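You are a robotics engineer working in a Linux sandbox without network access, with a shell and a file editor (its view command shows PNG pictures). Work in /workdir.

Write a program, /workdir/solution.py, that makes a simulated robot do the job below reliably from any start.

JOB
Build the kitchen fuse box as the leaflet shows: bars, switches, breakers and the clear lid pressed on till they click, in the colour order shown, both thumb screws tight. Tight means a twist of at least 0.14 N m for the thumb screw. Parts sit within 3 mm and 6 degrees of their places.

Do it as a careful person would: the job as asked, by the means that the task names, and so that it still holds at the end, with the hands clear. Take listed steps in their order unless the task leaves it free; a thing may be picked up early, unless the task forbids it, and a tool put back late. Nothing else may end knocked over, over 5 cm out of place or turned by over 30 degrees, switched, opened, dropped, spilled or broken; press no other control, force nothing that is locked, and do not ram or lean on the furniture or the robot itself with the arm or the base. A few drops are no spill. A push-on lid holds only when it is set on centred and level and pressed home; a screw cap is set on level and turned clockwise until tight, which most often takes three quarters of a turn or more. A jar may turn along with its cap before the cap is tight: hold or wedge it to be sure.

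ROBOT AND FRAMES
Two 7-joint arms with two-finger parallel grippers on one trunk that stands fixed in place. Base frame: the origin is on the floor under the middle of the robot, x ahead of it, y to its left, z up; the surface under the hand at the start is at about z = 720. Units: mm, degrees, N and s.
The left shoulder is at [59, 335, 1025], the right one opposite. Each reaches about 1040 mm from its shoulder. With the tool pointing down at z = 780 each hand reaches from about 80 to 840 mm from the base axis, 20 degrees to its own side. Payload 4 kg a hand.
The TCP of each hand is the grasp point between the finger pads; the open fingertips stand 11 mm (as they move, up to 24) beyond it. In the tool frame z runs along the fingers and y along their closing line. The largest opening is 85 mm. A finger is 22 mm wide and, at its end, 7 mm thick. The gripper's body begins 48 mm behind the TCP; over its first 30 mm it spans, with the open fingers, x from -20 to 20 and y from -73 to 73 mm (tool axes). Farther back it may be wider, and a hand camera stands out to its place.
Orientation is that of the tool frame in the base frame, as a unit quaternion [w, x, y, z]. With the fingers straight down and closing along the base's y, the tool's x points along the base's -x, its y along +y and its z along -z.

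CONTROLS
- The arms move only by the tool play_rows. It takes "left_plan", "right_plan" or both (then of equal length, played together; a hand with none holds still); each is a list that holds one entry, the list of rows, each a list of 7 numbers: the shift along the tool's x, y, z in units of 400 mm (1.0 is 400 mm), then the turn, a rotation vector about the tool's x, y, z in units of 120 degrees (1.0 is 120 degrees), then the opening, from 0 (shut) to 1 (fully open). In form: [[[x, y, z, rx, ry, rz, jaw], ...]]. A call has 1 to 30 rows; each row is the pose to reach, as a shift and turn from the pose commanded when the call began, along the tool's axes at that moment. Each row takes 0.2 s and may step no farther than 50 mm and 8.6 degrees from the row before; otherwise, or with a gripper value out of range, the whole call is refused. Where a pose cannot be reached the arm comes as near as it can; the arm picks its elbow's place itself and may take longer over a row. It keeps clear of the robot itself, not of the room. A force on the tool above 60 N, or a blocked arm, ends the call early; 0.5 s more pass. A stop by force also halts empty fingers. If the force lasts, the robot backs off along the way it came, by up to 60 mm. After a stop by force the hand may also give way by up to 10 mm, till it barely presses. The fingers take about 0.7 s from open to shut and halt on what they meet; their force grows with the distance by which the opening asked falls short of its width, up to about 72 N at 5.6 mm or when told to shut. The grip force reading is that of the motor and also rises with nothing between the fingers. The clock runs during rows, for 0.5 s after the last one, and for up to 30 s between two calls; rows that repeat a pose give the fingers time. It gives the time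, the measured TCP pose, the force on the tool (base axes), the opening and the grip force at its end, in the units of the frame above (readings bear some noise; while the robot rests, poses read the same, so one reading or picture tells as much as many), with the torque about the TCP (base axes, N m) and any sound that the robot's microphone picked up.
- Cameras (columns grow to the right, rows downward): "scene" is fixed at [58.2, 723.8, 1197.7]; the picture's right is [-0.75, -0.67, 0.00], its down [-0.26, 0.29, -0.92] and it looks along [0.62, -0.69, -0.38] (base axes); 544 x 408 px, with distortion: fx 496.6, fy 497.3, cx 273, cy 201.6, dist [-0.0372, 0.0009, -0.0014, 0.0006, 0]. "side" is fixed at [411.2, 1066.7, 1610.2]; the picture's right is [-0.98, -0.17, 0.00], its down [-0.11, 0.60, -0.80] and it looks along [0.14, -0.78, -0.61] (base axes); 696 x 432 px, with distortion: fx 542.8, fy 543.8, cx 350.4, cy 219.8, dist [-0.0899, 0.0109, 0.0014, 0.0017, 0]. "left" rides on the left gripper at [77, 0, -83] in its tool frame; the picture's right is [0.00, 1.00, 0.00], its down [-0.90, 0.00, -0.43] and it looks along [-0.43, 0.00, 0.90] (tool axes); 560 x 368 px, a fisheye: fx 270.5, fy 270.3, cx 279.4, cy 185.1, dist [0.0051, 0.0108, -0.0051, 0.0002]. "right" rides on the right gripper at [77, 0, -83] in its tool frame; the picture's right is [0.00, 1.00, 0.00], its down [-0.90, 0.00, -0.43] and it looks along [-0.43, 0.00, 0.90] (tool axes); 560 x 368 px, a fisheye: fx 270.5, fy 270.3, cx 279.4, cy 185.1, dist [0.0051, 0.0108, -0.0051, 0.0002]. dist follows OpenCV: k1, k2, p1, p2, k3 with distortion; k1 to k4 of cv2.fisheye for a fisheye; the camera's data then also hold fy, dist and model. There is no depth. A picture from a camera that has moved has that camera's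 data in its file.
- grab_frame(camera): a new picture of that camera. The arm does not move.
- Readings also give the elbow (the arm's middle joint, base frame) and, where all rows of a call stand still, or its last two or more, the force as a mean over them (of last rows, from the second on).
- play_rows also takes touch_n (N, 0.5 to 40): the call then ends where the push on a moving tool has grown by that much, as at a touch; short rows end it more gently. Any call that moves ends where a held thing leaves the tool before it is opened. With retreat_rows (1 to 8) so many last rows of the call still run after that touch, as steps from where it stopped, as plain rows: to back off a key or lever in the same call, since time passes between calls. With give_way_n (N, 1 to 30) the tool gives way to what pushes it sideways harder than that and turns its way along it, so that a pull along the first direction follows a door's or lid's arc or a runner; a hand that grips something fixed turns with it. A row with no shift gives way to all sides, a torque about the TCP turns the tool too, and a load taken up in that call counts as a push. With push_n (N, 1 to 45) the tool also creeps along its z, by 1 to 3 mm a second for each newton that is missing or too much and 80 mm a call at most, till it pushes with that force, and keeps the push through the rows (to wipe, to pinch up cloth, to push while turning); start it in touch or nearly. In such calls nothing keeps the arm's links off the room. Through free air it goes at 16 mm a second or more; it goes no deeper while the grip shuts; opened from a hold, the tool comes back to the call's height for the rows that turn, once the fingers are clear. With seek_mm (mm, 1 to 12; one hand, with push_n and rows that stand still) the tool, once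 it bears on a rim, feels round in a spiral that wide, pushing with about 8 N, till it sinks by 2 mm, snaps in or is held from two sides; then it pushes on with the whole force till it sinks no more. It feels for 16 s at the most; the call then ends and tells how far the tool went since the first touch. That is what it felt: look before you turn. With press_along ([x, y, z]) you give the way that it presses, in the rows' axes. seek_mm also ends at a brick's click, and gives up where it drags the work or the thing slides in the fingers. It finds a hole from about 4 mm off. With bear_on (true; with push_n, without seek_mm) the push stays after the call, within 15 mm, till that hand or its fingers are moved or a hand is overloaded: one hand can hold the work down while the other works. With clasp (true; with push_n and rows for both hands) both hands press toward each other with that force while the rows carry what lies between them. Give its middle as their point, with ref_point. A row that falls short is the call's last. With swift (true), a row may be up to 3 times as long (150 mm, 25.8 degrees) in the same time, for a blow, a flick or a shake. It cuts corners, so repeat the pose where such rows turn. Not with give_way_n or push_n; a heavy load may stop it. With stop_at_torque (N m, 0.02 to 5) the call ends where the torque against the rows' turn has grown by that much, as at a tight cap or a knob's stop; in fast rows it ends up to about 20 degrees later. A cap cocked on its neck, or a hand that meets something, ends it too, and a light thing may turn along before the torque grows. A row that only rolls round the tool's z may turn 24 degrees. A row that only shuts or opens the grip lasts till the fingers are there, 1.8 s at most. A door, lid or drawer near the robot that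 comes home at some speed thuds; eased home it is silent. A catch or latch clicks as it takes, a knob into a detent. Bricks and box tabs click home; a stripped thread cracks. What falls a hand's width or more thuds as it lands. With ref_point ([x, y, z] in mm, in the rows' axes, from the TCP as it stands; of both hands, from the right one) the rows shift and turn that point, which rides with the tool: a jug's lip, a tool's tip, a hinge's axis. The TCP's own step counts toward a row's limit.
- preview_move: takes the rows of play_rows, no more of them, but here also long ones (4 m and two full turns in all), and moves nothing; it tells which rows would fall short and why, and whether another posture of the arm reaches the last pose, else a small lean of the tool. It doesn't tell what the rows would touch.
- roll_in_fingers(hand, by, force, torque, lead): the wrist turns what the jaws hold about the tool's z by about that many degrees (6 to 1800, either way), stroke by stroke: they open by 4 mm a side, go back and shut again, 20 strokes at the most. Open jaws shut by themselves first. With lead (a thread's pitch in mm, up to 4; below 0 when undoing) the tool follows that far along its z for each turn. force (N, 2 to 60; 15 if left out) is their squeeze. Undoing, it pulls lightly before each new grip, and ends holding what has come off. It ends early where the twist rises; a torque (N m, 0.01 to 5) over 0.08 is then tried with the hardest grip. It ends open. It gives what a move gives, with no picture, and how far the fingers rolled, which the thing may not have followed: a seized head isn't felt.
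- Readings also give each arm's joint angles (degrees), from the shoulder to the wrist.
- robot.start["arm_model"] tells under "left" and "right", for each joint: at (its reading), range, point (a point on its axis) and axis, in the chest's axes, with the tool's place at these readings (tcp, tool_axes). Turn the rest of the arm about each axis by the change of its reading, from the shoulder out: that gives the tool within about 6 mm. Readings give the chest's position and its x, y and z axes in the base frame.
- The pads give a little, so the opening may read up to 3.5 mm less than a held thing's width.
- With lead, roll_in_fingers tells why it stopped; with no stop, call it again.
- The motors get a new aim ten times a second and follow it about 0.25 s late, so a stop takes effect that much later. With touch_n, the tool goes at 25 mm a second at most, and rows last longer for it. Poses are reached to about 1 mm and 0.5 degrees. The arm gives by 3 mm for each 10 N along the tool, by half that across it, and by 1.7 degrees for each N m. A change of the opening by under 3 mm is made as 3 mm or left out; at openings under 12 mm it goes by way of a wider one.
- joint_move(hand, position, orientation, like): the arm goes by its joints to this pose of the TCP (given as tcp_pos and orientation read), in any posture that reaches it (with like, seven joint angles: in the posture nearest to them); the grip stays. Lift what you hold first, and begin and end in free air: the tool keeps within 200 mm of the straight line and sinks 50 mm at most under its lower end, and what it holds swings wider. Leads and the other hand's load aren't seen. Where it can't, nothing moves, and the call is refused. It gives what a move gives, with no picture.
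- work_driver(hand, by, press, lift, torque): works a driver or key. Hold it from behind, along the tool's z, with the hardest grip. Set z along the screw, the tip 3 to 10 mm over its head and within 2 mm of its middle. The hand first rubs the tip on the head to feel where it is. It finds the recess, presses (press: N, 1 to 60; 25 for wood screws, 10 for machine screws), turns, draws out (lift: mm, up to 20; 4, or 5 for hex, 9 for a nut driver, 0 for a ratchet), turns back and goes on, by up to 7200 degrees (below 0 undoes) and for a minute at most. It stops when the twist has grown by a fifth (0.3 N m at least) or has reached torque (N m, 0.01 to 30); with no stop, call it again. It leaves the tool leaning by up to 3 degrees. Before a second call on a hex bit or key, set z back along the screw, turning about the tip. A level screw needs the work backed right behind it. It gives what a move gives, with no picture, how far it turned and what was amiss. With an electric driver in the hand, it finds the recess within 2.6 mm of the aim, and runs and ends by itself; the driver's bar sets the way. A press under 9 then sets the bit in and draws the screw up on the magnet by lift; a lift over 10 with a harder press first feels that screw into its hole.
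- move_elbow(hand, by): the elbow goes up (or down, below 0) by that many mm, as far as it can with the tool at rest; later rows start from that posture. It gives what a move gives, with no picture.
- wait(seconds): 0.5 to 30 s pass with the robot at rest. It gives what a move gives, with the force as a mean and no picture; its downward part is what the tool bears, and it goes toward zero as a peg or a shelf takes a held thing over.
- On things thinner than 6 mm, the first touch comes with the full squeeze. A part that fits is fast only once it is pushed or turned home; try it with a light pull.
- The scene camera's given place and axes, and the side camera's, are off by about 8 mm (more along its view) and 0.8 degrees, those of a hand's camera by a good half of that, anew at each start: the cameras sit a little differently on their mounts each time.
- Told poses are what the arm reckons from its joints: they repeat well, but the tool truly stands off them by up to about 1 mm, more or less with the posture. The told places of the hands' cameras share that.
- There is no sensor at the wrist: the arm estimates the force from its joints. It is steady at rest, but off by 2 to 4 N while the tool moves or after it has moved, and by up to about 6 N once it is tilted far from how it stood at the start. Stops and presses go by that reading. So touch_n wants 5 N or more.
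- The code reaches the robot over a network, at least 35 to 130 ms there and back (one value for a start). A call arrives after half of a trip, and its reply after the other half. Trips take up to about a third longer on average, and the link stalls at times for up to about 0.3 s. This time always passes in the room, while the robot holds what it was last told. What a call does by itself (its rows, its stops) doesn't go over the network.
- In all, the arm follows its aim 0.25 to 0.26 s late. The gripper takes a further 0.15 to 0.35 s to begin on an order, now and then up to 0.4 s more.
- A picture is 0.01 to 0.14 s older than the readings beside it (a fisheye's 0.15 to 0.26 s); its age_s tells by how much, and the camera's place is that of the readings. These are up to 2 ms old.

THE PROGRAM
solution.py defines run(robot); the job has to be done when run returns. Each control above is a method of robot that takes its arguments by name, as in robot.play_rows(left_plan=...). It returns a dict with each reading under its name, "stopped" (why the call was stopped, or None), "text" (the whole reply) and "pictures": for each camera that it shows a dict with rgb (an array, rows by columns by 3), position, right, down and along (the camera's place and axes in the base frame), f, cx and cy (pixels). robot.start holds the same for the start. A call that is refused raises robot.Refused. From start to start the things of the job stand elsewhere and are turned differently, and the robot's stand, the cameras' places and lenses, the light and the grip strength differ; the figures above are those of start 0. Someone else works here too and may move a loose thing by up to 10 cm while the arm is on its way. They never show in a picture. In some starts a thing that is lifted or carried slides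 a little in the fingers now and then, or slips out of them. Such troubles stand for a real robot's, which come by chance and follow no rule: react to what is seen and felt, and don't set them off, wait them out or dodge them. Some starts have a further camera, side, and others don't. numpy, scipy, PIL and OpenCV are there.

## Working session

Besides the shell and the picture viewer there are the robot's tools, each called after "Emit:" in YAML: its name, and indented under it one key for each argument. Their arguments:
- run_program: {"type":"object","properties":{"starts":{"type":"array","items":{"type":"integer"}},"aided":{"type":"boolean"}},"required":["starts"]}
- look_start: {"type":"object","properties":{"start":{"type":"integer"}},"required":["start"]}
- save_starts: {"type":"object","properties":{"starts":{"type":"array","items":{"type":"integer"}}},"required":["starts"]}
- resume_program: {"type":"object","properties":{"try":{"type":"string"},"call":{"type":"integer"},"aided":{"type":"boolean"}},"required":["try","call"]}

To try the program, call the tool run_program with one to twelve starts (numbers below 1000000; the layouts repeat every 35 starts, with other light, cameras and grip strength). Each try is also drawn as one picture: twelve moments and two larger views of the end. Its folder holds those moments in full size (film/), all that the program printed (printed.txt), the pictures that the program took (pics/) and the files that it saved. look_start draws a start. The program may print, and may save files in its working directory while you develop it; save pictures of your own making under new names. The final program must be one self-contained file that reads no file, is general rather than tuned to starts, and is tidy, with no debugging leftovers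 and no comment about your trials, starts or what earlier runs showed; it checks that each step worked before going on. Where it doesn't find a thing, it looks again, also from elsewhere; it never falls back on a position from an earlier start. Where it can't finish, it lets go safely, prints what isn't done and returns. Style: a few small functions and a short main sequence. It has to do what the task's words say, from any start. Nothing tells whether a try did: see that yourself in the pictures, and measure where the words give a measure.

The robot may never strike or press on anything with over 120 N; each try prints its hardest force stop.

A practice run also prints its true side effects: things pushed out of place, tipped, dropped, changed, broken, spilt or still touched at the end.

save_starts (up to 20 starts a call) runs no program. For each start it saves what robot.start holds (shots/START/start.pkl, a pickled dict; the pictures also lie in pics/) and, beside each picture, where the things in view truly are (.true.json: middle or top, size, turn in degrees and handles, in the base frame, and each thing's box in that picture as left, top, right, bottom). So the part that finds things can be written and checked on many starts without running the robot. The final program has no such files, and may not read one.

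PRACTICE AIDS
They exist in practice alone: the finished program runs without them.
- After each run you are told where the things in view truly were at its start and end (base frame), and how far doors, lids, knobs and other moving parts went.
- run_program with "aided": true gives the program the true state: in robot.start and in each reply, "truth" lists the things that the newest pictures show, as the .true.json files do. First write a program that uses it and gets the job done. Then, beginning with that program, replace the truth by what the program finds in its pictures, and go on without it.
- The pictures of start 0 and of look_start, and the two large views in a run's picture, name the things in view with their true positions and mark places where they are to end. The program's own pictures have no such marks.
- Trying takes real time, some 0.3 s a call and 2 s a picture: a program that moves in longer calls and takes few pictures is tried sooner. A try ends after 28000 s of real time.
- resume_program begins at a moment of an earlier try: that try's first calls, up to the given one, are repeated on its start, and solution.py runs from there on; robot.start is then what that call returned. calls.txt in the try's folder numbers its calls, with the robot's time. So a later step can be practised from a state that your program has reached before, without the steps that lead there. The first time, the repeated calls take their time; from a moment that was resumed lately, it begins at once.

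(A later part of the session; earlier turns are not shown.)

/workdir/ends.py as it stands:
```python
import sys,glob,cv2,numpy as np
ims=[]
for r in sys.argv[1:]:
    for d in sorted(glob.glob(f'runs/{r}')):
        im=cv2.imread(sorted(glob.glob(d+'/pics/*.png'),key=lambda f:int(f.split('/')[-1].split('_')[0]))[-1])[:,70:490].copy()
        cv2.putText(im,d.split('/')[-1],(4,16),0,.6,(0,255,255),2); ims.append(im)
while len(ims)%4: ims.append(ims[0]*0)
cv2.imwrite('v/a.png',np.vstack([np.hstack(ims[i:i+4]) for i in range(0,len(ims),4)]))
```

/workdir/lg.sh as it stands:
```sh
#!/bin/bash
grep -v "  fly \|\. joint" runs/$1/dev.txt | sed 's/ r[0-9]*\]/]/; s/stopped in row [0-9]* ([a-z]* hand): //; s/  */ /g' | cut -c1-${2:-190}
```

Emit:
run_program:
  starts: [166,167,168,169,170,171,174,175,176,177,178,179]

```text
start 166: the program ran to its end; ended at 2395 s after 1195 calls; force stops 0; side effects: none; picture: runs/030_start166/film.png
truly, at the start (base frame, mm): cable grommet middle [508.0, 45.0, 725.0], turned -90.0 degrees; cable grommet middle [488.0, 174.0, 725.0], turned -115.0 degrees; cable grommet middle [584.0, 113.0, 746.0], turned -7.0 degrees; busbar middle [592.0, -20.0, 743.0], turned -90.0 degrees; fuse box cover middle [740.0, 298.0, 748.0], turned -179.0 degrees; blue neutral bar middle [615.0, -253.0, 739.0], turned -173.0 degrees; green earth bar middle [519.0, -419.0, 738.0], turned 113.0 degrees; main switch middle [755.0, -225.0, 770.0], turned -90.0 degrees; earth leakage switch middle [626.0, -357.0, 750.0], turned 77.0 degrees; purple breaker middle [755.0, -415.0, 770.0], turned -90.0 degrees; blue breaker middle [653.0, -215.0, 770.0], turned -90.0 degrees; black breaker middle [755.0, -325.0, 770.0], turned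 -90.0 degrees; black breaker middle [653.0, -285.0, 770.0], turned -90.0 degrees; orange breaker middle [653.0, -415.0, 770.0], turned -90.0 degrees; green breaker middle [755.0, -280.0, 770.0], turned -90.0 degrees; blank module middle [755.0, -370.0, 765.0], turned -90.0 degrees
truly, at the end (base frame, mm): cable grommet middle [791.0, -41.0, 757.0], turned 90.0 degrees; cable grommet middle [791.0, 14.0, 757.0], turned 90.0 degrees; cable grommet middle [791.0, -96.0, 757.0], turned -91.0 degrees; busbar middle [665.0, -12.0, 746.0], turned -91.0 degrees; fuse box cover middle [707.0, -40.0, 789.0], turned -90.0 degrees; blue neutral bar middle [764.0, 1.0, 749.0], turned 90.0 degrees; green earth bar middle [763.0, -83.0, 749.0], turned 90.0 degrees; main switch middle [707.0, -123.0, 776.0], turned -90.0 degrees; earth leakage switch middle [707.0, -86.0, 776.0], turned -91.0 degrees; purple breaker middle [707.0, -59.0, 776.0], turned -90.0 degrees; blue breaker middle [707.0, -40.0, 776.0], turned -90.0 degrees; black breaker middle [708.0, -4.0, 776.0], turned -90.0 degrees; black breaker middle [708.0, -22.0, 776.0], turned -90.0 degrees; orange breaker middle [708.0, 15.0, 776.0], turned -90.0 degrees; green breaker middle [708.0, 33.0, 776.0], turned -90.0 degrees; blank module middle [708.0, 52.0, 771.0], turned 90.0 degrees
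Trouble: the grommet was not grasped as planned
Trouble: the hand has no room with the grommet
Trouble: the hand has no room with the grommet
Trouble: the thumb screw does not get tight
The fuse box is built.
calls 1195 pics 151 t 2395.1 real 3593 cpu 192

start 167: the program ran to its end; ended at 1943 s after 1013 calls; force stops 0; side effects: none; picture: runs/030_start167/film.png
truly, at the start (base frame, mm): cable grommet middle [508.0, -17.0, 725.0], turned 90.0 degrees; cable grommet middle [550.0, 105.0, 746.0], turned -136.0 degrees; cable grommet middle [556.0, 46.0, 746.0], turned -86.0 degrees; busbar middle [592.0, -20.0, 743.0], turned -90.0 degrees; fuse box cover middle [707.0, 243.0, 749.0], turned -90.0 degrees; blue neutral bar middle [519.0, -247.0, 738.0], turned 158.0 degrees; green earth bar middle [557.0, -365.0, 746.0], turned -90.0 degrees; main switch middle [755.0, -225.0, 770.0], turned -90.0 degrees; earth leakage switch middle [653.0, -350.0, 770.0], turned -90.0 degrees; purple breaker middle [755.0, -415.0, 770.0], turned -90.0 degrees; blue breaker middle [653.0, -215.0, 770.0], turned -90.0 degrees; black breaker middle [755.0, -325.0, 770.0], turned -90.0 degrees; black breaker middle [653.0, -285.0, 770.0], turned -90.0 degrees; orange breaker middle [653.0, -415.0, 770.0], turned -90.0 degrees; green breaker middle [755.0, -280.0, 770.0], turned -90.0 degrees; blank module middle [833.0, -357.0, 736.0], turned -2.0 degrees
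truly, at the end (base frame, mm): cable grommet middle [791.0, -95.0, 757.0], turned -90.0 degrees; cable grommet middle [791.0, -40.0, 757.0], turned 90.0 degrees; cable grommet middle [791.0, 15.0, 757.0], turned -90.0 degrees; busbar middle [665.0, -12.0, 746.0], turned -90.0 degrees; fuse box cover middle [707.0, -40.0, 789.0], turned -90.0 degrees; blue neutral bar middle [763.0, 2.0, 749.0], turned 90.0 degrees; green earth bar middle [763.0, -82.0, 749.0], turned -90.0 degrees; main switch middle [707.0, -122.0, 776.0], turned -90.0 degrees; earth leakage switch middle [707.0, -86.0, 776.0], turned -90.0 degrees; purple breaker middle [707.0, -58.0, 776.0], turned -90.0 degrees; blue breaker middle [707.0, -40.0, 776.0], turned -90.0 degrees; black breaker middle [707.0, -3.0, 776.0], turned -90.0 degrees; black breaker middle [707.0, -21.0, 776.0], turned -90.0 degrees; orange breaker middle [708.0, 16.0, 776.0], turned -90.0 degrees; green breaker middle [708.0, 34.0, 776.0], turned -90.0 degrees; blank module middle [708.0, 52.0, 771.0], turned 90.0 degrees
The fuse box is built.
calls 1013 pics 128 t 1942.6 real 2854 cpu 174

start 168: the program ran to its end; ended at 1638 s after 891 calls; force stops 0; side effects: none; picture: runs/030_start168/film.png
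truly, at the start (base frame, mm): cable grommet middle [540.0, 110.0, 746.0], turned -90.0 degrees; cable grommet middle [576.0, 152.0, 746.0], turned 23.0 degrees; cable grommet middle [529.0, 15.0, 746.0], turned -10.0 degrees; busbar middle [592.0, 30.0, 743.0], turned -90.0 degrees; fuse box cover middle [741.0, 302.0, 749.0], turned -80.0 degrees; blue neutral bar middle [565.0, -253.0, 739.0], turned -125.0 degrees; green earth bar middle [564.0, -354.0, 739.0], turned -150.0 degrees; main switch middle [755.0, -175.0, 770.0], turned -90.0 degrees; earth leakage switch middle [653.0, -300.0, 770.0], turned -90.0 degrees; purple breaker middle [755.0, -365.0, 770.0], turned -90.0 degrees; blue breaker middle [653.0, -165.0, 770.0], turned -90.0 degrees; black breaker middle [755.0, -275.0, 770.0], turned -90.0 degrees; black breaker middle [653.0, -235.0, 770.0], turned -90.0 degrees; orange breaker middle [653.0, -365.0, 770.0], turned -90.0 degrees; green breaker middle [755.0, -230.0, 770.0], turned -90.0 degrees; blank module middle [755.0, -320.0, 765.0], turned -90.0 degrees
truly, at the end (base frame, mm): cable grommet middle [791.0, 10.0, 757.0], turned -90.0 degrees; cable grommet middle [791.0, -45.0, 757.0], turned -90.0 degrees; cable grommet middle [791.0, 65.0, 757.0], turned -90.0 degrees; busbar middle [665.0, 38.0, 746.0], turned -90.0 degrees; fuse box cover middle [708.0, 10.0, 789.0], turned -90.0 degrees; blue neutral bar middle [764.0, 52.0, 749.0], turned -90.0 degrees; green earth bar middle [764.0, -32.0, 749.0], turned -90.0 degrees; main switch middle [708.0, -73.0, 776.0], turned -90.0 degrees; earth leakage switch middle [708.0, -36.0, 776.0], turned -90.0 degrees; purple breaker middle [708.0, -9.0, 776.0], turned -90.0 degrees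; blue breaker middle [708.0, 10.0, 776.0], turned -90.0 degrees; black breaker middle [708.0, 47.0, 776.0], turned -91.0 degrees; black breaker middle [708.0, 28.0, 776.0], turned -91.0 degrees; orange breaker middle [708.0, 65.0, 776.0], turned -90.0 degrees; green breaker middle [708.0, 83.0, 776.0], turned -90.0 degrees; blank module middle [708.0, 102.0, 771.0], turned -90.0 degrees
The fuse box is built.
calls 891 pics 110 t 1638.3 real 2538 cpu 156

start 169: the program ran to its end; ended at 2146 s after 1108 calls; force stops 0; side effects: none; picture: runs/030_start169/film.png
truly, at the start (base frame, mm): cable grommet middle [487.0, 102.0, 725.0], turned 116.0 degrees; cable grommet middle [569.0, 149.0, 746.0], turned -111.0 degrees; cable grommet middle [494.0, -19.0, 725.0], turned 112.0 degrees; busbar middle [592.0, 30.0, 743.0], turned -90.0 degrees; fuse box cover middle [707.0, 293.0, 749.0], turned -90.0 degrees; blue neutral bar middle [557.0, -215.0, 746.0], turned -90.0 degrees; green earth bar middle [518.0, -294.0, 738.0], turned 16.0 degrees; main switch middle [755.0, -175.0, 770.0], turned -90.0 degrees; earth leakage switch middle [559.0, -405.0, 750.0], turned -106.0 degrees; purple breaker middle [755.0, -365.0, 770.0], turned -90.0 degrees; blue breaker middle [653.0, -165.0, 770.0], turned -90.0 degrees; black breaker middle [755.0, -275.0, 770.0], turned -90.0 degrees; black breaker middle [653.0, -235.0, 770.0], turned -90.0 degrees; orange breaker middle [653.0, -365.0, 770.0], turned -90.0 degrees; green breaker middle [755.0, -230.0, 770.0], turned -90.0 degrees; blank module middle [755.0, -320.0, 765.0], turned -90.0 degrees
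truly, at the end (base frame, mm): cable grommet middle [791.0, 10.0, 757.0], turned -90.0 degrees; cable grommet middle [791.0, 65.0, 757.0], turned -90.0 degrees; cable grommet middle [791.0, -45.0, 757.0], turned -90.0 degrees; busbar middle [665.0, 38.0, 746.0], turned -90.0 degrees; fuse box cover middle [708.0, 10.0, 789.0], turned -90.0 degrees; blue neutral bar middle [764.0, 52.0, 749.0], turned -90.0 degrees; green earth bar middle [764.0, -32.0, 749.0], turned 90.0 degrees; main switch middle [708.0, -73.0, 776.0], turned -90.0 degrees; earth leakage switch middle [708.0, -36.0, 776.0], turned -90.0 degrees; purple breaker middle [708.0, -8.0, 776.0], turned -90.0 degrees; blue breaker middle [708.0, 10.0, 776.0], turned -90.0 degrees; black breaker middle [708.0, 47.0, 776.0], turned -90.0 degrees; black breaker middle [708.0, 28.0, 776.0], turned -90.0 degrees; orange breaker middle [708.0, 65.0, 776.0], turned -90.0 degrees; green breaker middle [708.0, 84.0, 776.0], turned -90.0 degrees; blank module middle [708.0, 102.0, 771.0], turned -90.0 degrees
Trouble: the busbar has moved
Trouble: the busbar has slipped out of the fingers
The fuse box is built.
calls 1108 pics 142 t 2146.2 real 3157 cpu 202

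start 170: the program ran to its end; ended at 2061 s after 1067 calls; force stops 0; side effects: none; picture: runs/030_start170/film.png
truly, at the start (base frame, mm): cable grommet middle [540.0, 110.0, 746.0], turned -90.0 degrees; cable grommet middle [594.0, 149.0, 746.0], turned -50.0 degrees; cable grommet middle [540.0, -18.0, 746.0], turned -90.0 degrees; busbar middle [592.0, 30.0, 743.0], turned -90.0 degrees; fuse box cover middle [707.0, 293.0, 749.0], turned -90.0 degrees; blue neutral bar middle [550.0, -240.0, 739.0], turned 101.0 degrees; green earth bar middle [665.0, -398.0, 739.0], turned 174.0 degrees; main switch middle [755.0, -175.0, 770.0], turned -90.0 degrees; earth leakage switch middle [653.0, -300.0, 770.0], turned -90.0 degrees; purple breaker middle [755.0, -365.0, 770.0], turned -90.0 degrees; blue breaker middle [653.0, -165.0, 770.0], turned -90.0 degrees; black breaker middle [755.0, -275.0, 770.0], turned -90.0 degrees; black breaker middle [653.0, -235.0, 770.0], turned -90.0 degrees; orange breaker middle [653.0, -365.0, 770.0], turned -90.0 degrees; green breaker middle [755.0, -230.0, 770.0], turned -90.0 degrees; blank module middle [755.0, -320.0, 765.0], turned -90.0 degrees
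truly, at the end (base frame, mm): cable grommet middle [790.0, -44.0, 757.0], turned -90.0 degrees; cable grommet middle [790.0, 65.0, 757.0], turned -90.0 degrees; cable grommet middle [790.0, 11.0, 757.0], turned -90.0 degrees; busbar middle [663.0, 38.0, 746.0], turned -90.0 degrees; fuse box cover middle [707.0, 11.0, 789.0], turned -90.0 degrees; blue neutral bar middle [763.0, 53.0, 749.0], turned 90.0 degrees; green earth bar middle [763.0, -31.0, 749.0], turned 90.0 degrees; main switch middle [707.0, -72.0, 776.0], turned -90.0 degrees; earth leakage switch middle [707.0, -35.0, 776.0], turned -90.0 degrees; purple breaker middle [707.0, -8.0, 776.0], turned -90.0 degrees; blue breaker middle [707.0, 11.0, 776.0], turned -90.0 degrees; black breaker middle [707.0, 47.0, 776.0], turned -90.0 degrees; black breaker middle [707.0, 29.0, 776.0], turned -90.0 degrees; orange breaker middle [707.0, 66.0, 776.0], turned -90.0 degrees; green breaker middle [707.0, 84.0, 776.0], turned -90.0 degrees; blank module middle [707.0, 103.0, 771.0], turned -90.0 degrees
Trouble: the blue bar has slipped out of the fingers
Trouble: it found no way there; nothing moved
Trouble: the blue bar has slipped out of the fingers
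Trouble: the black breaker has slipped out of the fingers
Trouble: the orange breaker has slipped out of the fingers
The fuse box is built.
calls 1064 pics 139 t 2061.2 real 3011 cpu 190

start 171: the program ran to its end; ended at 2072 s after 1098 calls; force stops 0; side effects: none; picture: runs/030_start171/film.png
truly, at the start (base frame, mm): cable grommet middle [574.0, 39.0, 746.0], turned 76.0 degrees; cable grommet middle [540.0, -54.0, 746.0], turned -90.0 degrees; cable grommet middle [540.0, -118.0, 746.0], turned -90.0 degrees; busbar middle [592.0, -70.0, 743.0], turned -90.0 degrees; fuse box cover middle [733.0, 200.0, 749.0], turned 180.0 degrees; blue neutral bar middle [557.0, -315.0, 746.0], turned -90.0 degrees; green earth bar middle [566.0, -446.0, 739.0], turned -79.0 degrees; main switch middle [755.0, -275.0, 770.0], turned -90.0 degrees; earth leakage switch middle [653.0, -387.0, 750.0], turned 75.0 degrees; purple breaker middle [755.0, -465.0, 770.0], turned -90.0 degrees; blue breaker middle [653.0, -265.0, 770.0], turned -90.0 degrees; black breaker middle [755.0, -375.0, 770.0], turned -90.0 degrees; black breaker middle [653.0, -335.0, 770.0], turned -90.0 degrees; orange breaker middle [653.0, -465.0, 770.0], turned -90.0 degrees; green breaker middle [755.0, -330.0, 770.0], turned -90.0 degrees; blank module middle [755.0, -420.0, 765.0], turned -90.0 degrees
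truly, at the end (base frame, mm): cable grommet middle [791.0, -89.0, 757.0], turned 90.0 degrees; cable grommet middle [791.0, -144.0, 757.0], turned -90.0 degrees; cable grommet middle [791.0, -35.0, 757.0], turned -90.0 degrees; busbar middle [664.0, -61.0, 746.0], turned -90.0 degrees; fuse box cover middle [707.0, -90.0, 789.0], turned -90.0 degrees; blue neutral bar middle [763.0, -48.0, 749.0], turned -90.0 degrees; green earth bar middle [763.0, -132.0, 749.0], turned 90.0 degrees; main switch middle [707.0, -172.0, 776.0], turned -90.0 degrees; earth leakage switch middle [707.0, -136.0, 776.0], turned -90.0 degrees; purple breaker middle [707.0, -108.0, 776.0], turned -90.0 degrees; blue breaker middle [707.0, -90.0, 776.0], turned -90.0 degrees; black breaker middle [707.0, -53.0, 776.0], turned -90.0 degrees; black breaker middle [707.0, -71.0, 776.0], turned -90.0 degrees; orange breaker middle [707.0, -34.0, 776.0], turned -90.0 degrees; green breaker middle [707.0, -16.0, 776.0], turned -90.0 degrees; blank module middle [707.0, 2.0, 771.0], turned 90.0 degrees
Trouble: the grommet has slipped out of the fingers
Trouble: the thumb screw is not where it was
The fuse box is built.
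calls 1097 pics 140 t 2071.6 real 3062 cpu 186

start 174: the program ran to its end; ended at 1753 s after 937 calls; force stops 0; side effects: none; picture: runs/030_start174/film.png
truly, at the start (base frame, mm): cable grommet middle [524.0, 154.0, 746.0], turned -168.0 degrees; cable grommet middle [584.0, 134.0, 746.0], turned -15.0 degrees; cable grommet middle [540.0, -18.0, 746.0], turned -90.0 degrees; busbar middle [592.0, 30.0, 743.0], turned -90.0 degrees; fuse box cover middle [707.0, 293.0, 749.0], turned -90.0 degrees; blue neutral bar middle [553.0, -242.0, 739.0], turned 119.0 degrees; green earth bar middle [677.0, -418.0, 731.0], turned -178.0 degrees; main switch middle [755.0, -175.0, 770.0], turned -90.0 degrees; earth leakage switch middle [653.0, -300.0, 770.0], turned -90.0 degrees; purple breaker middle [755.0, -365.0, 770.0], turned -90.0 degrees; blue breaker middle [653.0, -165.0, 770.0], turned -90.0 degrees; black breaker middle [755.0, -275.0, 770.0], turned -90.0 degrees; black breaker middle [653.0, -235.0, 770.0], turned -90.0 degrees; orange breaker middle [653.0, -365.0, 770.0], turned -90.0 degrees; green breaker middle [755.0, -230.0, 770.0], turned -90.0 degrees; blank module middle [526.0, -340.0, 741.0], turned -179.0 degrees
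truly, at the end (base frame, mm): cable grommet middle [791.0, 11.0, 757.0], turned 90.0 degrees; cable grommet middle [790.0, 66.0, 757.0], turned -90.0 degrees; cable grommet middle [790.0, -45.0, 757.0], turned -90.0 degrees; busbar middle [664.0, 38.0, 746.0], turned -90.0 degrees; fuse box cover middle [707.0, 11.0, 789.0], turned -90.0 degrees; blue neutral bar middle [763.0, 52.0, 749.0], turned 90.0 degrees; green earth bar middle [763.0, -32.0, 749.0], turned 90.0 degrees; main switch middle [707.0, -72.0, 776.0], turned -90.0 degrees; earth leakage switch middle [707.0, -36.0, 776.0], turned -90.0 degrees; purple breaker middle [707.0, -8.0, 776.0], turned -90.0 degrees; blue breaker middle [707.0, 10.0, 776.0], turned -90.0 degrees; black breaker middle [707.0, 47.0, 776.0], turned -90.0 degrees; black breaker middle [707.0, 29.0, 776.0], turned -90.0 degrees; orange breaker middle [707.0, 66.0, 776.0], turned -90.0 degrees; green breaker middle [707.0, 84.0, 776.0], turned -90.0 degrees; blank module middle [707.0, 102.0, 771.0], turned 90.0 degrees
The fuse box is built.
calls 937 pics 114 t 1753.2 real 2829 cpu 157

start 175: the program ran to its end; ended at 1728 s after 899 calls; force stops 0; side effects: none; picture: runs/030_start175/film.png
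truly, at the start (base frame, mm): cable grommet middle [535.0, 81.0, 746.0], turned 8.0 degrees; cable grommet middle [570.0, 158.0, 746.0], turned -134.0 degrees; cable grommet middle [540.0, -18.0, 746.0], turned -90.0 degrees; busbar middle [592.0, 30.0, 743.0], turned -90.0 degrees; fuse box cover middle [707.0, 293.0, 749.0], turned -90.0 degrees; blue neutral bar middle [516.0, -193.0, 737.0], turned 44.0 degrees; green earth bar middle [827.0, -308.0, 727.0], turned 100.0 degrees; main switch middle [755.0, -175.0, 770.0], turned -90.0 degrees; earth leakage switch middle [653.0, -300.0, 770.0], turned -90.0 degrees; purple breaker middle [755.0, -365.0, 770.0], turned -90.0 degrees; blue breaker middle [653.0, -165.0, 770.0], turned -90.0 degrees; black breaker middle [755.0, -275.0, 770.0], turned -90.0 degrees; black breaker middle [653.0, -235.0, 770.0], turned -90.0 degrees; orange breaker middle [653.0, -365.0, 770.0], turned -90.0 degrees; green breaker middle [755.0, -230.0, 770.0], turned -90.0 degrees; blank module middle [755.0, -320.0, 765.0], turned -90.0 degrees
truly, at the end (base frame, mm): cable grommet middle [791.0, 10.0, 757.0], turned -90.0 degrees; cable grommet middle [791.0, 65.0, 757.0], turned -91.0 degrees; cable grommet middle [790.0, -45.0, 757.0], turned -90.0 degrees; busbar middle [664.0, 38.0, 746.0], turned -90.0 degrees; fuse box cover middle [707.0, 10.0, 789.0], turned -90.0 degrees; blue neutral bar middle [763.0, 52.0, 749.0], turned 90.0 degrees; green earth bar middle [763.0, -32.0, 749.0], turned 90.0 degrees; main switch middle [707.0, -72.0, 776.0], turned -90.0 degrees; earth leakage switch middle [707.0, -36.0, 776.0], turned -90.0 degrees; purple breaker middle [707.0, -8.0, 776.0], turned -90.0 degrees; blue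 breaker middle [707.0, 10.0, 776.0], turned -90.0 degrees; black breaker middle [707.0, 47.0, 776.0], turned -90.0 degrees; black breaker middle [707.0, 29.0, 776.0], turned -90.0 degrees; orange breaker middle [707.0, 66.0, 776.0], turned -90.0 degrees; green breaker middle [707.0, 84.0, 776.0], turned -90.0 degrees; blank module middle [707.0, 102.0, 771.0], turned -90.0 degrees
The fuse box is built.
calls 898 pics 111 t 1727.9 real 2646 cpu 194

start 176: the program ran to its end; ended at 1833 s after 989 calls; force stops 0; side effects: none; picture: runs/030_start176/film.png
truly, at the start (base frame, mm): cable grommet middle [524.0, 231.0, 746.0], turned -123.0 degrees; cable grommet middle [540.0, 146.0, 746.0], turned -90.0 degrees; cable grommet middle [540.0, 82.0, 746.0], turned -90.0 degrees; busbar middle [592.0, 130.0, 743.0], turned -90.0 degrees; fuse box cover middle [707.0, 393.0, 749.0], turned -90.0 degrees; blue neutral bar middle [503.0, -131.0, 734.0], turned 86.0 degrees; green earth bar middle [519.0, -199.0, 738.0], turned -170.0 degrees; main switch middle [755.0, -75.0, 770.0], turned -90.0 degrees; earth leakage switch middle [653.0, -200.0, 770.0], turned -90.0 degrees; purple breaker middle [755.0, -265.0, 770.0], turned -90.0 degrees; blue breaker middle [653.0, -65.0, 770.0], turned -90.0 degrees; black breaker middle [755.0, -175.0, 770.0], turned -90.0 degrees; black breaker middle [653.0, -135.0, 770.0], turned -90.0 degrees; orange breaker middle [653.0, -265.0, 770.0], turned -90.0 degrees; green breaker middle [755.0, -130.0, 770.0], turned -90.0 degrees; blank module middle [755.0, -220.0, 765.0], turned -90.0 degrees
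truly, at the end (base frame, mm): cable grommet middle [791.0, 110.0, 757.0], turned -90.0 degrees; cable grommet middle [791.0, 55.0, 757.0], turned -91.0 degrees; cable grommet middle [791.0, 165.0, 757.0], turned -90.0 degrees; busbar middle [665.0, 139.0, 746.0], turned -90.0 degrees; fuse box cover middle [707.0, 110.0, 789.0], turned -90.0 degrees; blue neutral bar middle [764.0, 152.0, 749.0], turned 90.0 degrees; green earth bar middle [763.0, 68.0, 749.0], turned 90.0 degrees; main switch middle [707.0, 27.0, 776.0], turned -90.0 degrees; earth leakage switch middle [707.0, 64.0, 776.0], turned -90.0 degrees; purple breaker middle [708.0, 92.0, 776.0], turned -91.0 degrees; blue breaker middle [708.0, 110.0, 776.0], turned -90.0 degrees; black breaker middle [708.0, 147.0, 776.0], turned -90.0 degrees; black breaker middle [708.0, 129.0, 776.0], turned -90.0 degrees; orange breaker middle [708.0, 165.0, 776.0], turned -91.0 degrees; green breaker middle [708.0, 184.0, 776.0], turned -90.0 degrees; blank module middle [708.0, 202.0, 771.0], turned -90.0 degrees
Trouble: the thumb screw is not where it was
The fuse box is built.
calls 989 pics 126 t 1833.4 real 2805 cpu 202

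start 177: the program ran to its end; ended at 2224 s after 1158 calls; force stops 0; side effects: none; picture: runs/030_start177/film.png
truly, at the start (base frame, mm): cable grommet middle [505.0, 118.0, 725.0], turned -79.0 degrees; cable grommet middle [540.0, -4.0, 746.0], turned -90.0 degrees; cable grommet middle [540.0, -68.0, 746.0], turned -90.0 degrees; busbar middle [592.0, -20.0, 743.0], turned -90.0 degrees; fuse box cover middle [707.0, 243.0, 749.0], turned -90.0 degrees; blue neutral bar middle [575.0, -251.0, 739.0], turned -169.0 degrees; green earth bar middle [554.0, -340.0, 739.0], turned 93.0 degrees; main switch middle [755.0, -225.0, 770.0], turned -90.0 degrees; earth leakage switch middle [653.0, -350.0, 770.0], turned -90.0 degrees; purple breaker middle [755.0, -415.0, 770.0], turned -90.0 degrees; blue breaker middle [653.0, -215.0, 770.0], turned -90.0 degrees; black breaker middle [755.0, -325.0, 770.0], turned -90.0 degrees; black breaker middle [653.0, -285.0, 770.0], turned -90.0 degrees; orange breaker middle [653.0, -415.0, 770.0], turned -90.0 degrees; green breaker middle [755.0, -280.0, 770.0], turned -90.0 degrees; blank module middle [536.0, -450.0, 741.0], turned -103.0 degrees
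truly, at the end (base frame, mm): cable grommet middle [791.0, -40.0, 757.0], turned 90.0 degrees; cable grommet middle [791.0, 15.0, 757.0], turned -90.0 degrees; cable grommet middle [791.0, -95.0, 757.0], turned -90.0 degrees; busbar middle [665.0, -11.0, 746.0], turned -90.0 degrees; fuse box cover middle [708.0, -39.0, 789.0], turned -90.0 degrees; blue neutral bar middle [763.0, 2.0, 749.0], turned 90.0 degrees; green earth bar middle [763.0, -82.0, 749.0], turned 90.0 degrees; main switch middle [707.0, -122.0, 776.0], turned -90.0 degrees; earth leakage switch middle [707.0, -86.0, 776.0], turned -90.0 degrees; purple breaker middle [707.0, -58.0, 776.0], turned -90.0 degrees; blue breaker middle [707.0, -40.0, 776.0], turned -90.0 degrees; black breaker middle [707.0, -3.0, 776.0], turned -90.0 degrees; black breaker middle [707.0, -21.0, 776.0], turned -90.0 degrees; orange breaker middle [707.0, 16.0, 776.0], turned -90.0 degrees; green breaker middle [707.0, 34.0, 776.0], turned -90.0 degrees; blank module middle [708.0, 52.0, 771.0], turned 90.0 degrees
Trouble: the green bar has slipped out of the fingers
Trouble: the black breaker is not where it was
The fuse box is built.
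calls 1158 pics 155 t 2224.0 real 3239 cpu 307

start 178: the program ran to its end; ended at 2294 s after 1205 calls; force stops 0; side effects: none; picture: runs/030_start178/film.png
truly, at the start (base frame, mm): cable grommet middle [493.0, 65.0, 725.0], turned 45.0 degrees; cable grommet middle [540.0, -4.0, 746.0], turned -90.0 degrees; cable grommet middle [540.0, -68.0, 746.0], turned -90.0 degrees; busbar middle [592.0, -20.0, 743.0], turned -90.0 degrees; fuse box cover middle [707.0, 243.0, 749.0], turned -90.0 degrees; blue neutral bar middle [541.0, -257.0, 739.0], turned 27.0 degrees; green earth bar middle [539.0, -345.0, 739.0], turned -2.0 degrees; main switch middle [755.0, -225.0, 770.0], turned -90.0 degrees; earth leakage switch middle [642.0, -361.0, 750.0], turned -74.0 degrees; purple breaker middle [755.0, -415.0, 770.0], turned -90.0 degrees; blue breaker middle [653.0, -215.0, 770.0], turned -90.0 degrees; black breaker middle [755.0, -325.0, 770.0], turned -90.0 degrees; black breaker middle [653.0, -285.0, 770.0], turned -90.0 degrees; orange breaker middle [653.0, -415.0, 770.0], turned -90.0 degrees; green breaker middle [755.0, -280.0, 770.0], turned -90.0 degrees; blank module middle [506.0, -423.0, 737.0], turned -180.0 degrees
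truly, at the end (base frame, mm): cable grommet middle [791.0, -95.0, 757.0], turned -90.0 degrees; cable grommet middle [791.0, -40.0, 757.0], turned -90.0 degrees; cable grommet middle [792.0, 15.0, 757.0], turned -90.0 degrees; busbar middle [665.0, -12.0, 746.0], turned -90.0 degrees; fuse box cover middle [707.0, -40.0, 789.0], turned -90.0 degrees; blue neutral bar middle [764.0, 2.0, 749.0], turned 90.0 degrees; green earth bar middle [763.0, -82.0, 749.0], turned -90.0 degrees; main switch middle [707.0, -123.0, 776.0], turned -90.0 degrees; earth leakage switch middle [707.0, -86.0, 776.0], turned -90.0 degrees; purple breaker middle [707.0, -58.0, 776.0], turned -90.0 degrees; blue breaker middle [707.0, -40.0, 776.0], turned -90.0 degrees; black breaker middle [708.0, -3.0, 776.0], turned -90.0 degrees; black breaker middle [708.0, -21.0, 776.0], turned -90.0 degrees; orange breaker middle [708.0, 15.0, 776.0], turned -90.0 degrees; green breaker middle [708.0, 34.0, 776.0], turned -90.0 degrees; blank module middle [708.0, 52.0, 771.0], turned 90.0 degrees
Trouble: the blue bar is not where it was
Trouble: the earth leakage switch has slipped out of the fingers
The fuse box is built.
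calls 1205 pics 159 t 2293.8 real 3237 cpu 234

start 179: the program ran to its end; ended at 1832 s after 972 calls; force stops 0; side effects: none; picture: runs/030_start179/film.png
truly, at the start (base frame, mm): cable grommet middle [556.0, 142.0, 746.0], turned -33.0 degrees; cable grommet middle [540.0, 46.0, 746.0], turned -90.0 degrees; cable grommet middle [540.0, -18.0, 746.0], turned -90.0 degrees; busbar middle [592.0, 30.0, 743.0], turned -90.0 degrees; fuse box cover middle [707.0, 293.0, 749.0], turned -90.0 degrees; blue neutral bar middle [525.0, -169.0, 739.0], turned -118.0 degrees; green earth bar middle [532.0, -318.0, 739.0], turned -102.0 degrees; main switch middle [755.0, -175.0, 770.0], turned -90.0 degrees; earth leakage switch middle [523.0, -398.0, 750.0], turned -109.0 degrees; purple breaker middle [755.0, -365.0, 770.0], turned -90.0 degrees; blue breaker middle [653.0, -165.0, 770.0], turned -90.0 degrees; black breaker middle [755.0, -275.0, 770.0], turned -90.0 degrees; black breaker middle [653.0, -235.0, 770.0], turned -90.0 degrees; orange breaker middle [653.0, -365.0, 770.0], turned -90.0 degrees; green breaker middle [755.0, -230.0, 770.0], turned -90.0 degrees; blank module middle [755.0, -320.0, 765.0], turned -90.0 degrees
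truly, at the end (base frame, mm): cable grommet middle [791.0, 11.0, 757.0], turned -90.0 degrees; cable grommet middle [791.0, -44.0, 757.0], turned -90.0 degrees; cable grommet middle [791.0, 66.0, 757.0], turned -90.0 degrees; busbar middle [665.0, 39.0, 746.0], turned -90.0 degrees; fuse box cover middle [707.0, 11.0, 789.0], turned -90.0 degrees; blue neutral bar middle [763.0, 53.0, 749.0], turned 90.0 degrees; green earth bar middle [763.0, -31.0, 749.0], turned 90.0 degrees; main switch middle [707.0, -72.0, 776.0], turned -90.0 degrees; earth leakage switch middle [707.0, -35.0, 776.0], turned -90.0 degrees; purple breaker middle [707.0, -8.0, 776.0], turned -90.0 degrees; blue breaker middle [707.0, 11.0, 776.0], turned -90.0 degrees; black breaker middle [707.0, 47.0, 776.0], turned -90.0 degrees; black breaker middle [707.0, 29.0, 776.0], turned -90.0 degrees; orange breaker middle [707.0, 66.0, 776.0], turned -90.0 degrees; green breaker middle [707.0, 84.0, 776.0], turned -90.0 degrees; blank module middle [707.0, 103.0, 771.0], turned -90.0 degrees
The fuse box is built.
calls 972 pics 128 t 1831.8 real 2720 cpu 183
```

```bash
cd /workdir && OMP_NUM_THREADS=1 python3 ends.py '030_*' && grep -n "does not get tight" -B22 -A50 runs/030_start166/dev.txt | cut -d- -f2- | cut -c1-175 | sed 's/stopped in row/row/; s/the torque against the turn.*/TORQUE/' | head -80
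```

```text
[1061 t2031 r2945]    . play_ swiftTrue w19.6 g33.9 j7 54.7 [769.2  73.2 826.4] F [-3.2  7.1  4.7] M [0.06, -0.2, 0.09] 
[1063 t2038 r2960]    . play_ swiftTrue w19.6 g29.2 j7 54.3 [769.2  73.5 824.1] F [-2.   6.8  3.4] M [0.08, -0.03, 0.16] 
[1065 t2045 r2979]    . play_ swiftTrue w19.6 g39.3 j7 54.2 [769.   73.9 824.7] F [-3.6  8.   3.4] M [0.12, -0.1, -0.03] 
[1067 t2053 r2999]    . play_ swiftTrue w19.6 g29.6 j7 55.9 [769.4  73.2 823.8] F [-1.   6.4  1.1] M [-0.03, -0.12, 0.13] 
[1069 t2060 r3015]    . play_ swiftTrue w19.9 g29.1 j7 54.7 [769.4  73.3 825.1] F [-1.2  6.1  2.8] M [-0.01, -0.02, 0.02] 
[1071 t2068 r3027]    . play_ swiftTrue w19.9 g38.6 j7 54.8 [769.3  72.8 824.6] F [-0.6  5.5  2.2] M [0.11, 0.02, -0.03] 
[1073 t2075 r3039]    . play_ swiftTrue w19.9 g29.6 j7 53.6 [769.2  73.4 825.4] F [-0.9  8.5  3.9] M [-0.08, 0.07, 0.12] 
[1075 t2082 r3053]    . play_ swiftTrue w19.6 g34.0 j7 54.4 [769.3  73.1 823.4] F [-0.1  5.9  1.9] M [0.17, -0.15, 0.05] 
[1077 t2090 r3067]    . play_ swiftTrue w19.6 g32.8 j7 54.5 [769.1  73.6 825. ] F [-2.3  6.9  3.6] M [0.3, -0.15, 0.12] 
[1079 t2098 r3080]    . play_ swiftTrue w19.6 g33.3 j7 55.1 [768.9  73.7 824. ] F [-2.5  7.   1.6] M [0.2, -0.18, 0.09] 
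[1081 t2105 r3092]    . play_ swiftTrue w19.6 g32.9 j7 54.3 [769.3  73.1 825. ] F [-1.8  6.6  3.1] M [-0.01, 0.13, 0.0] 
[1083 t2112 r3104]    . play_ swiftTrue w19.6 g34.3 j7 54.9 [769.5  72.7 824.4] F [-1.3  5.3  3.3] M [0.29, -0.08, 0.1] 
[1085 t2119 r3114]    . play_ swiftTrue w19.9 g29.6 j7 55.7 [769.2  73.5 824. ] F [-0.9  7.   2.2] M [0.2, 0.03, 0.01] 
[1087 t2126 r3126]    . play_ swiftTrue w19.6 g33.9 j7 55.4 [769.3  73.9 824.1] F [-0.9  6.   3.3] M [0.2, 0.11, 0.02] 
[1089 t2133 r3138]    . play_ swiftTrue w19.6 g33.6 j7 56.0 [769.4  72.9 825.1] F [-1.7  7.6  4.5] M [0.03, 0.05, 0.07] 
[1091 t2140 r3151]    . play_ swiftTrue w19.6 g33.6 j7 55.0 [769.   74.1 823. ] F [-2.3  8.5  2.1] M [0.07, -0.11, 0.06] 
[1093 t2148 r3165]    . play_ swiftTrue w19.6 g34.8 j7 53.8 [769.6  72.8 826.6] F [-0.9  8.2  6.5] M [0.02, -0.03, -0.05] 
[1095 t2155 r3176]    . play_ swiftTrue w19.6 g30.6 j7 54.2 [769.4  73.5 821.1] F [ 0.6  6.  -0.4] M [-0.01, -0.14, 0.1] 
[1097 t2162 r3187]    . play_ swiftTrue w19.6 g31.0 j7 53.9 [769.3  73.3 827.5] F [-3.7  5.9  7.8] M [0.23, -0.03, 0.09] 
[1099 t2169 r3200]    . play_ swiftTrue w19.9 g34.1 j7 53.7 [769.8  71.7 821.4] F [ 2.9  5.3 -3.3] M [-0.19, 0.12, 0.05] 
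[1101 t2177 r3211]    . play_ swiftTrue w14.8 g0.1 j7 14.0 [767.3  67.2 833.6] F [-1.   0.   1.4] M [0.01, -0.27, 0.21] row 6 (left hand): the held thing left the t
[1102 t2178 r3214]    . play_ swiftTrue w15.1 g1.3 j7 53.3 [769.6  69.2 833. ] F [-3.9  5.  12.4] M [0.05, -0.3, 0.11] 
398:[1104 t2183 r3222] Trouble: the thumb screw does not get tight
[1104 t2183 r3223] search thumb screw [768.1  67.  791.3] up[-0. -0.  1.] yaw83
[1114 t2206 r3239]   found [774.   63.3 792.6] up[0. 0. 1.] yaw92 0.83 
[1117 t2212 r3244]   box [0.84, -3.37, 1.85, 0.1, -0.01, -0.15] [0.44, 0.49]
[1120 t2218 r3251]    . play_ swiftTrue w19.6 g48.0 j7 -43.3 [765.8  61.9 824.7] F [-1.5  0.7  1.8] M [-0.2, -0.15, -0.04] row 3 (left hand): the torque grew by the
[1122 t2222 r3257]    . play_ swiftTrue w19.9 g34.4 j7 -40.5 [766.   62.1 824.2] F [-0.8 -0.4  0.7] M [0.05, -0.29, 0.12] row 3 (left hand): the torque grew by the 
[1124 t2228 r3270]    . play_ swiftTrue w19.6 g35.6 j7 39.1 [769.5  67.8 824.8] F [1.1 1.6 1. ] M [-0.13, 0.02, -0.02] row 8 (left hand): the torque grew by the amo
[1126 t2235 r3284]    . play_ swiftTrue w19.6 g29.4 j7 18.0 [766.9  66.8 825.3] F [1.7 2.1 0.4] M [-0.07, -0.16, -0.02] row 6 (left hand): the torque grew by the am
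[1128 t2240 r3298]    . play_ swiftTrue w19.6 g35.7 j7 -5.5 [766.8  65.  825. ] F [1.3 0.8 2.1] M [-0.08, -0.01, -0.01] row 5 (left hand): the torque grew by the am
[1130 t2247 r3314]    . play_ swiftTrue w19.9 g29.2 j7 55.7 [770.5  69.7 825.1] F [2.2 4.4 2.5] M [-0.02, 0.03, 0.16] 
[1132 t2255 r3335]    . play_ swiftTrue w19.6 g39.6 j7 3.3 [767.1  65.3 822.7] F [-1.8  2.9  1.4] M [-0.17, -0.18, -0.11] row 5 (left hand): the torque grew by the 
[1134 t2262 r3354]    . play_ swiftTrue w19.9 g28.8 j7 53.3 [770.2  70.1 825.1] F [2.2 5.2 2.8] M [-0.1, 0.18, 0.22] 
[1136 t2269 r3370]    . play_ swiftTrue w19.6 g33.6 j7 9.1 [766.5  66.3 824.2] F [0.6 0.9 1.8] M [0.11, -0.14, 0.17] row 6 (left hand): the torque grew by the amoun
[1138 t2274 r3382]    . play_ swiftTrue w19.6 g30.6 j7 -19.4 [766.7  63.5 826. ] F [ 0.3 -0.1  1.3] M [0.15, 0.08, 0.01] row 4 (left hand): the torque grew by the a
[1140 t2280 r3396]    . play_ swiftTrue w19.6 g33.9 j7 30.2 [768.   68.5 825.1] F [ 0.6 -1.2  2.5] M [0.27, -0.16, 0.04] row 7 (left hand): the torque grew by the a
[1142 t2287 r3411]    . play_ swiftTrue w19.6 g34.8 j7 55.0 [770.5  69.6 825. ] F [1.  3.1 3.6] M [0.03, -0.05, 0.17] 
[1144 t2293 r3422]    . play_ swiftTrue w19.9 g30.2 j7 -25.4 [765.8  62.6 823.7] F [0.6 0.3 0.2] M [0.29, -0.14, 0.04] row 4 (left hand): the torque grew by the amo
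[1146 t2297 r3430]    . play_ swiftTrue w19.9 g34.0 j7 -28.6 [765.8  62.3 824.6] F [-0.3 -1.4  0.8] M [0.08, -0.06, 0.18] row 3 (left hand): the torque grew by the 
[1148 t2301 r3438]    . play_ swiftTrue w19.9 g31.8 j7 -29.0 [765.8  62.2 824.8] F [-0.4 -2.2  2.7] M [0.22, -0.11, 0.14] row 3 (left hand): the torque grew by the 
[1150 t2308 r3452]    . play_ swiftTrue w19.9 g33.5 j7 55.9 [770.6  68.4 824.9] F [2.9 2.2 3. ] M [0.27, -0.03, 0.15] 
[1152 t2315 r3470]    . play_ swiftTrue w19.9 g32.6 j7 54.5 [770.5  69.4 825.5] F [2.4 2.7 2. ] M [0.07, -0.1, 0.27] 
[1154 t2321 r3481]    . play_ swiftTrue w19.9 g33.7 j7 -24.9 [765.8  62.9 823.5] F [0.1 1.  0.5] M [0.04, 0.0, -0.01] row 4 (left hand): the torque grew by the amou
[1156 t2328 r3497]    . play_ swiftTrue w19.9 g33.8 j7 55.9 [770.3  69.8 824.7] F [0.6 3.5 3.4] M [0.22, -0.15, 0.31] 
[1158 t2334 r3506] FITTED thumb screw
[1158 t2334 r3506] HOP clear lid [568.1 239.1 753.3] up[-0.1  0.   1. ] yaw-90 right w53 lean 15>15 cost 4.0 to [706.3 -42.4 806.5] up [0. 0. 1.]
[1162 t2342 r3513]    . joint  [ 419.2  445.5 1055.2] F [-0.7  0.   2.2] M [0.0, -0.05, 0.03] 
[1166 t2352 r3520]    . joint  [567.5 258.3 873.5] F [ 2.2  0.4 -2.8] M [0.04, 0.24, 0.19] 
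[1168 t2353 r3522]   sight clear lid [-0.4  3.4 -0.9 -0.1  0.   0.2] [0.53, 0.6] 
[1176 t2365 r3538]   load [ 2.8  0.1  2.6  0.  -1.2  0.1] 0.59 w54.0 g[-0.3 -0.   1. ] 
[1176 t2365 r3541]   box [0.62, 3.39, 3.28, 0.09, 0.09, -0.16] [0.48, 0.48]
[1180 t2371 r3550]   load [-1.9  0.  -0.3 -0.   1.2  0. ] 0.68 w54.0 g[-0.3  0.   1. ] 
[1180 t2371 r3551]   box [0.11, 0.14, 3.62, 0.09, 0.09, -0.04] [0.48, 0.48]
[1182 t2376 r3558]    . play_ touch6 [708.2 -21.4 836.5] F [ 1.8  0.9 -2. ] M [-0.06, 0.33, 0.19] row 12 (right hand): touch
[1184 t2379 r3567]    . play_ touch6 [707.2 -18.7 835. ] F [0.9 0.1 1.4] M [-0.02, -0.09, 0.1] row 4 (right hand): touch
[1184 t2379 r3567]   in at [-0.2  1.8  5.1 -0.1 -0.5  0.2] release 0.0
[1185 t2381 r3574]    . play_ push_25 [706.5 -20.4 829.4] F [-1.9 -1.6 25.1] M [-0.17, -0.14, 0.09] heard: snap
[1186 t2382 r3577]   pressed [-0.8  0.1 -0.5  0.6 -1.2  0. ] True
[1191 t2389 r3587] FITTED clear lid
[1195 t2395 r3593] The fuse box is built.
```

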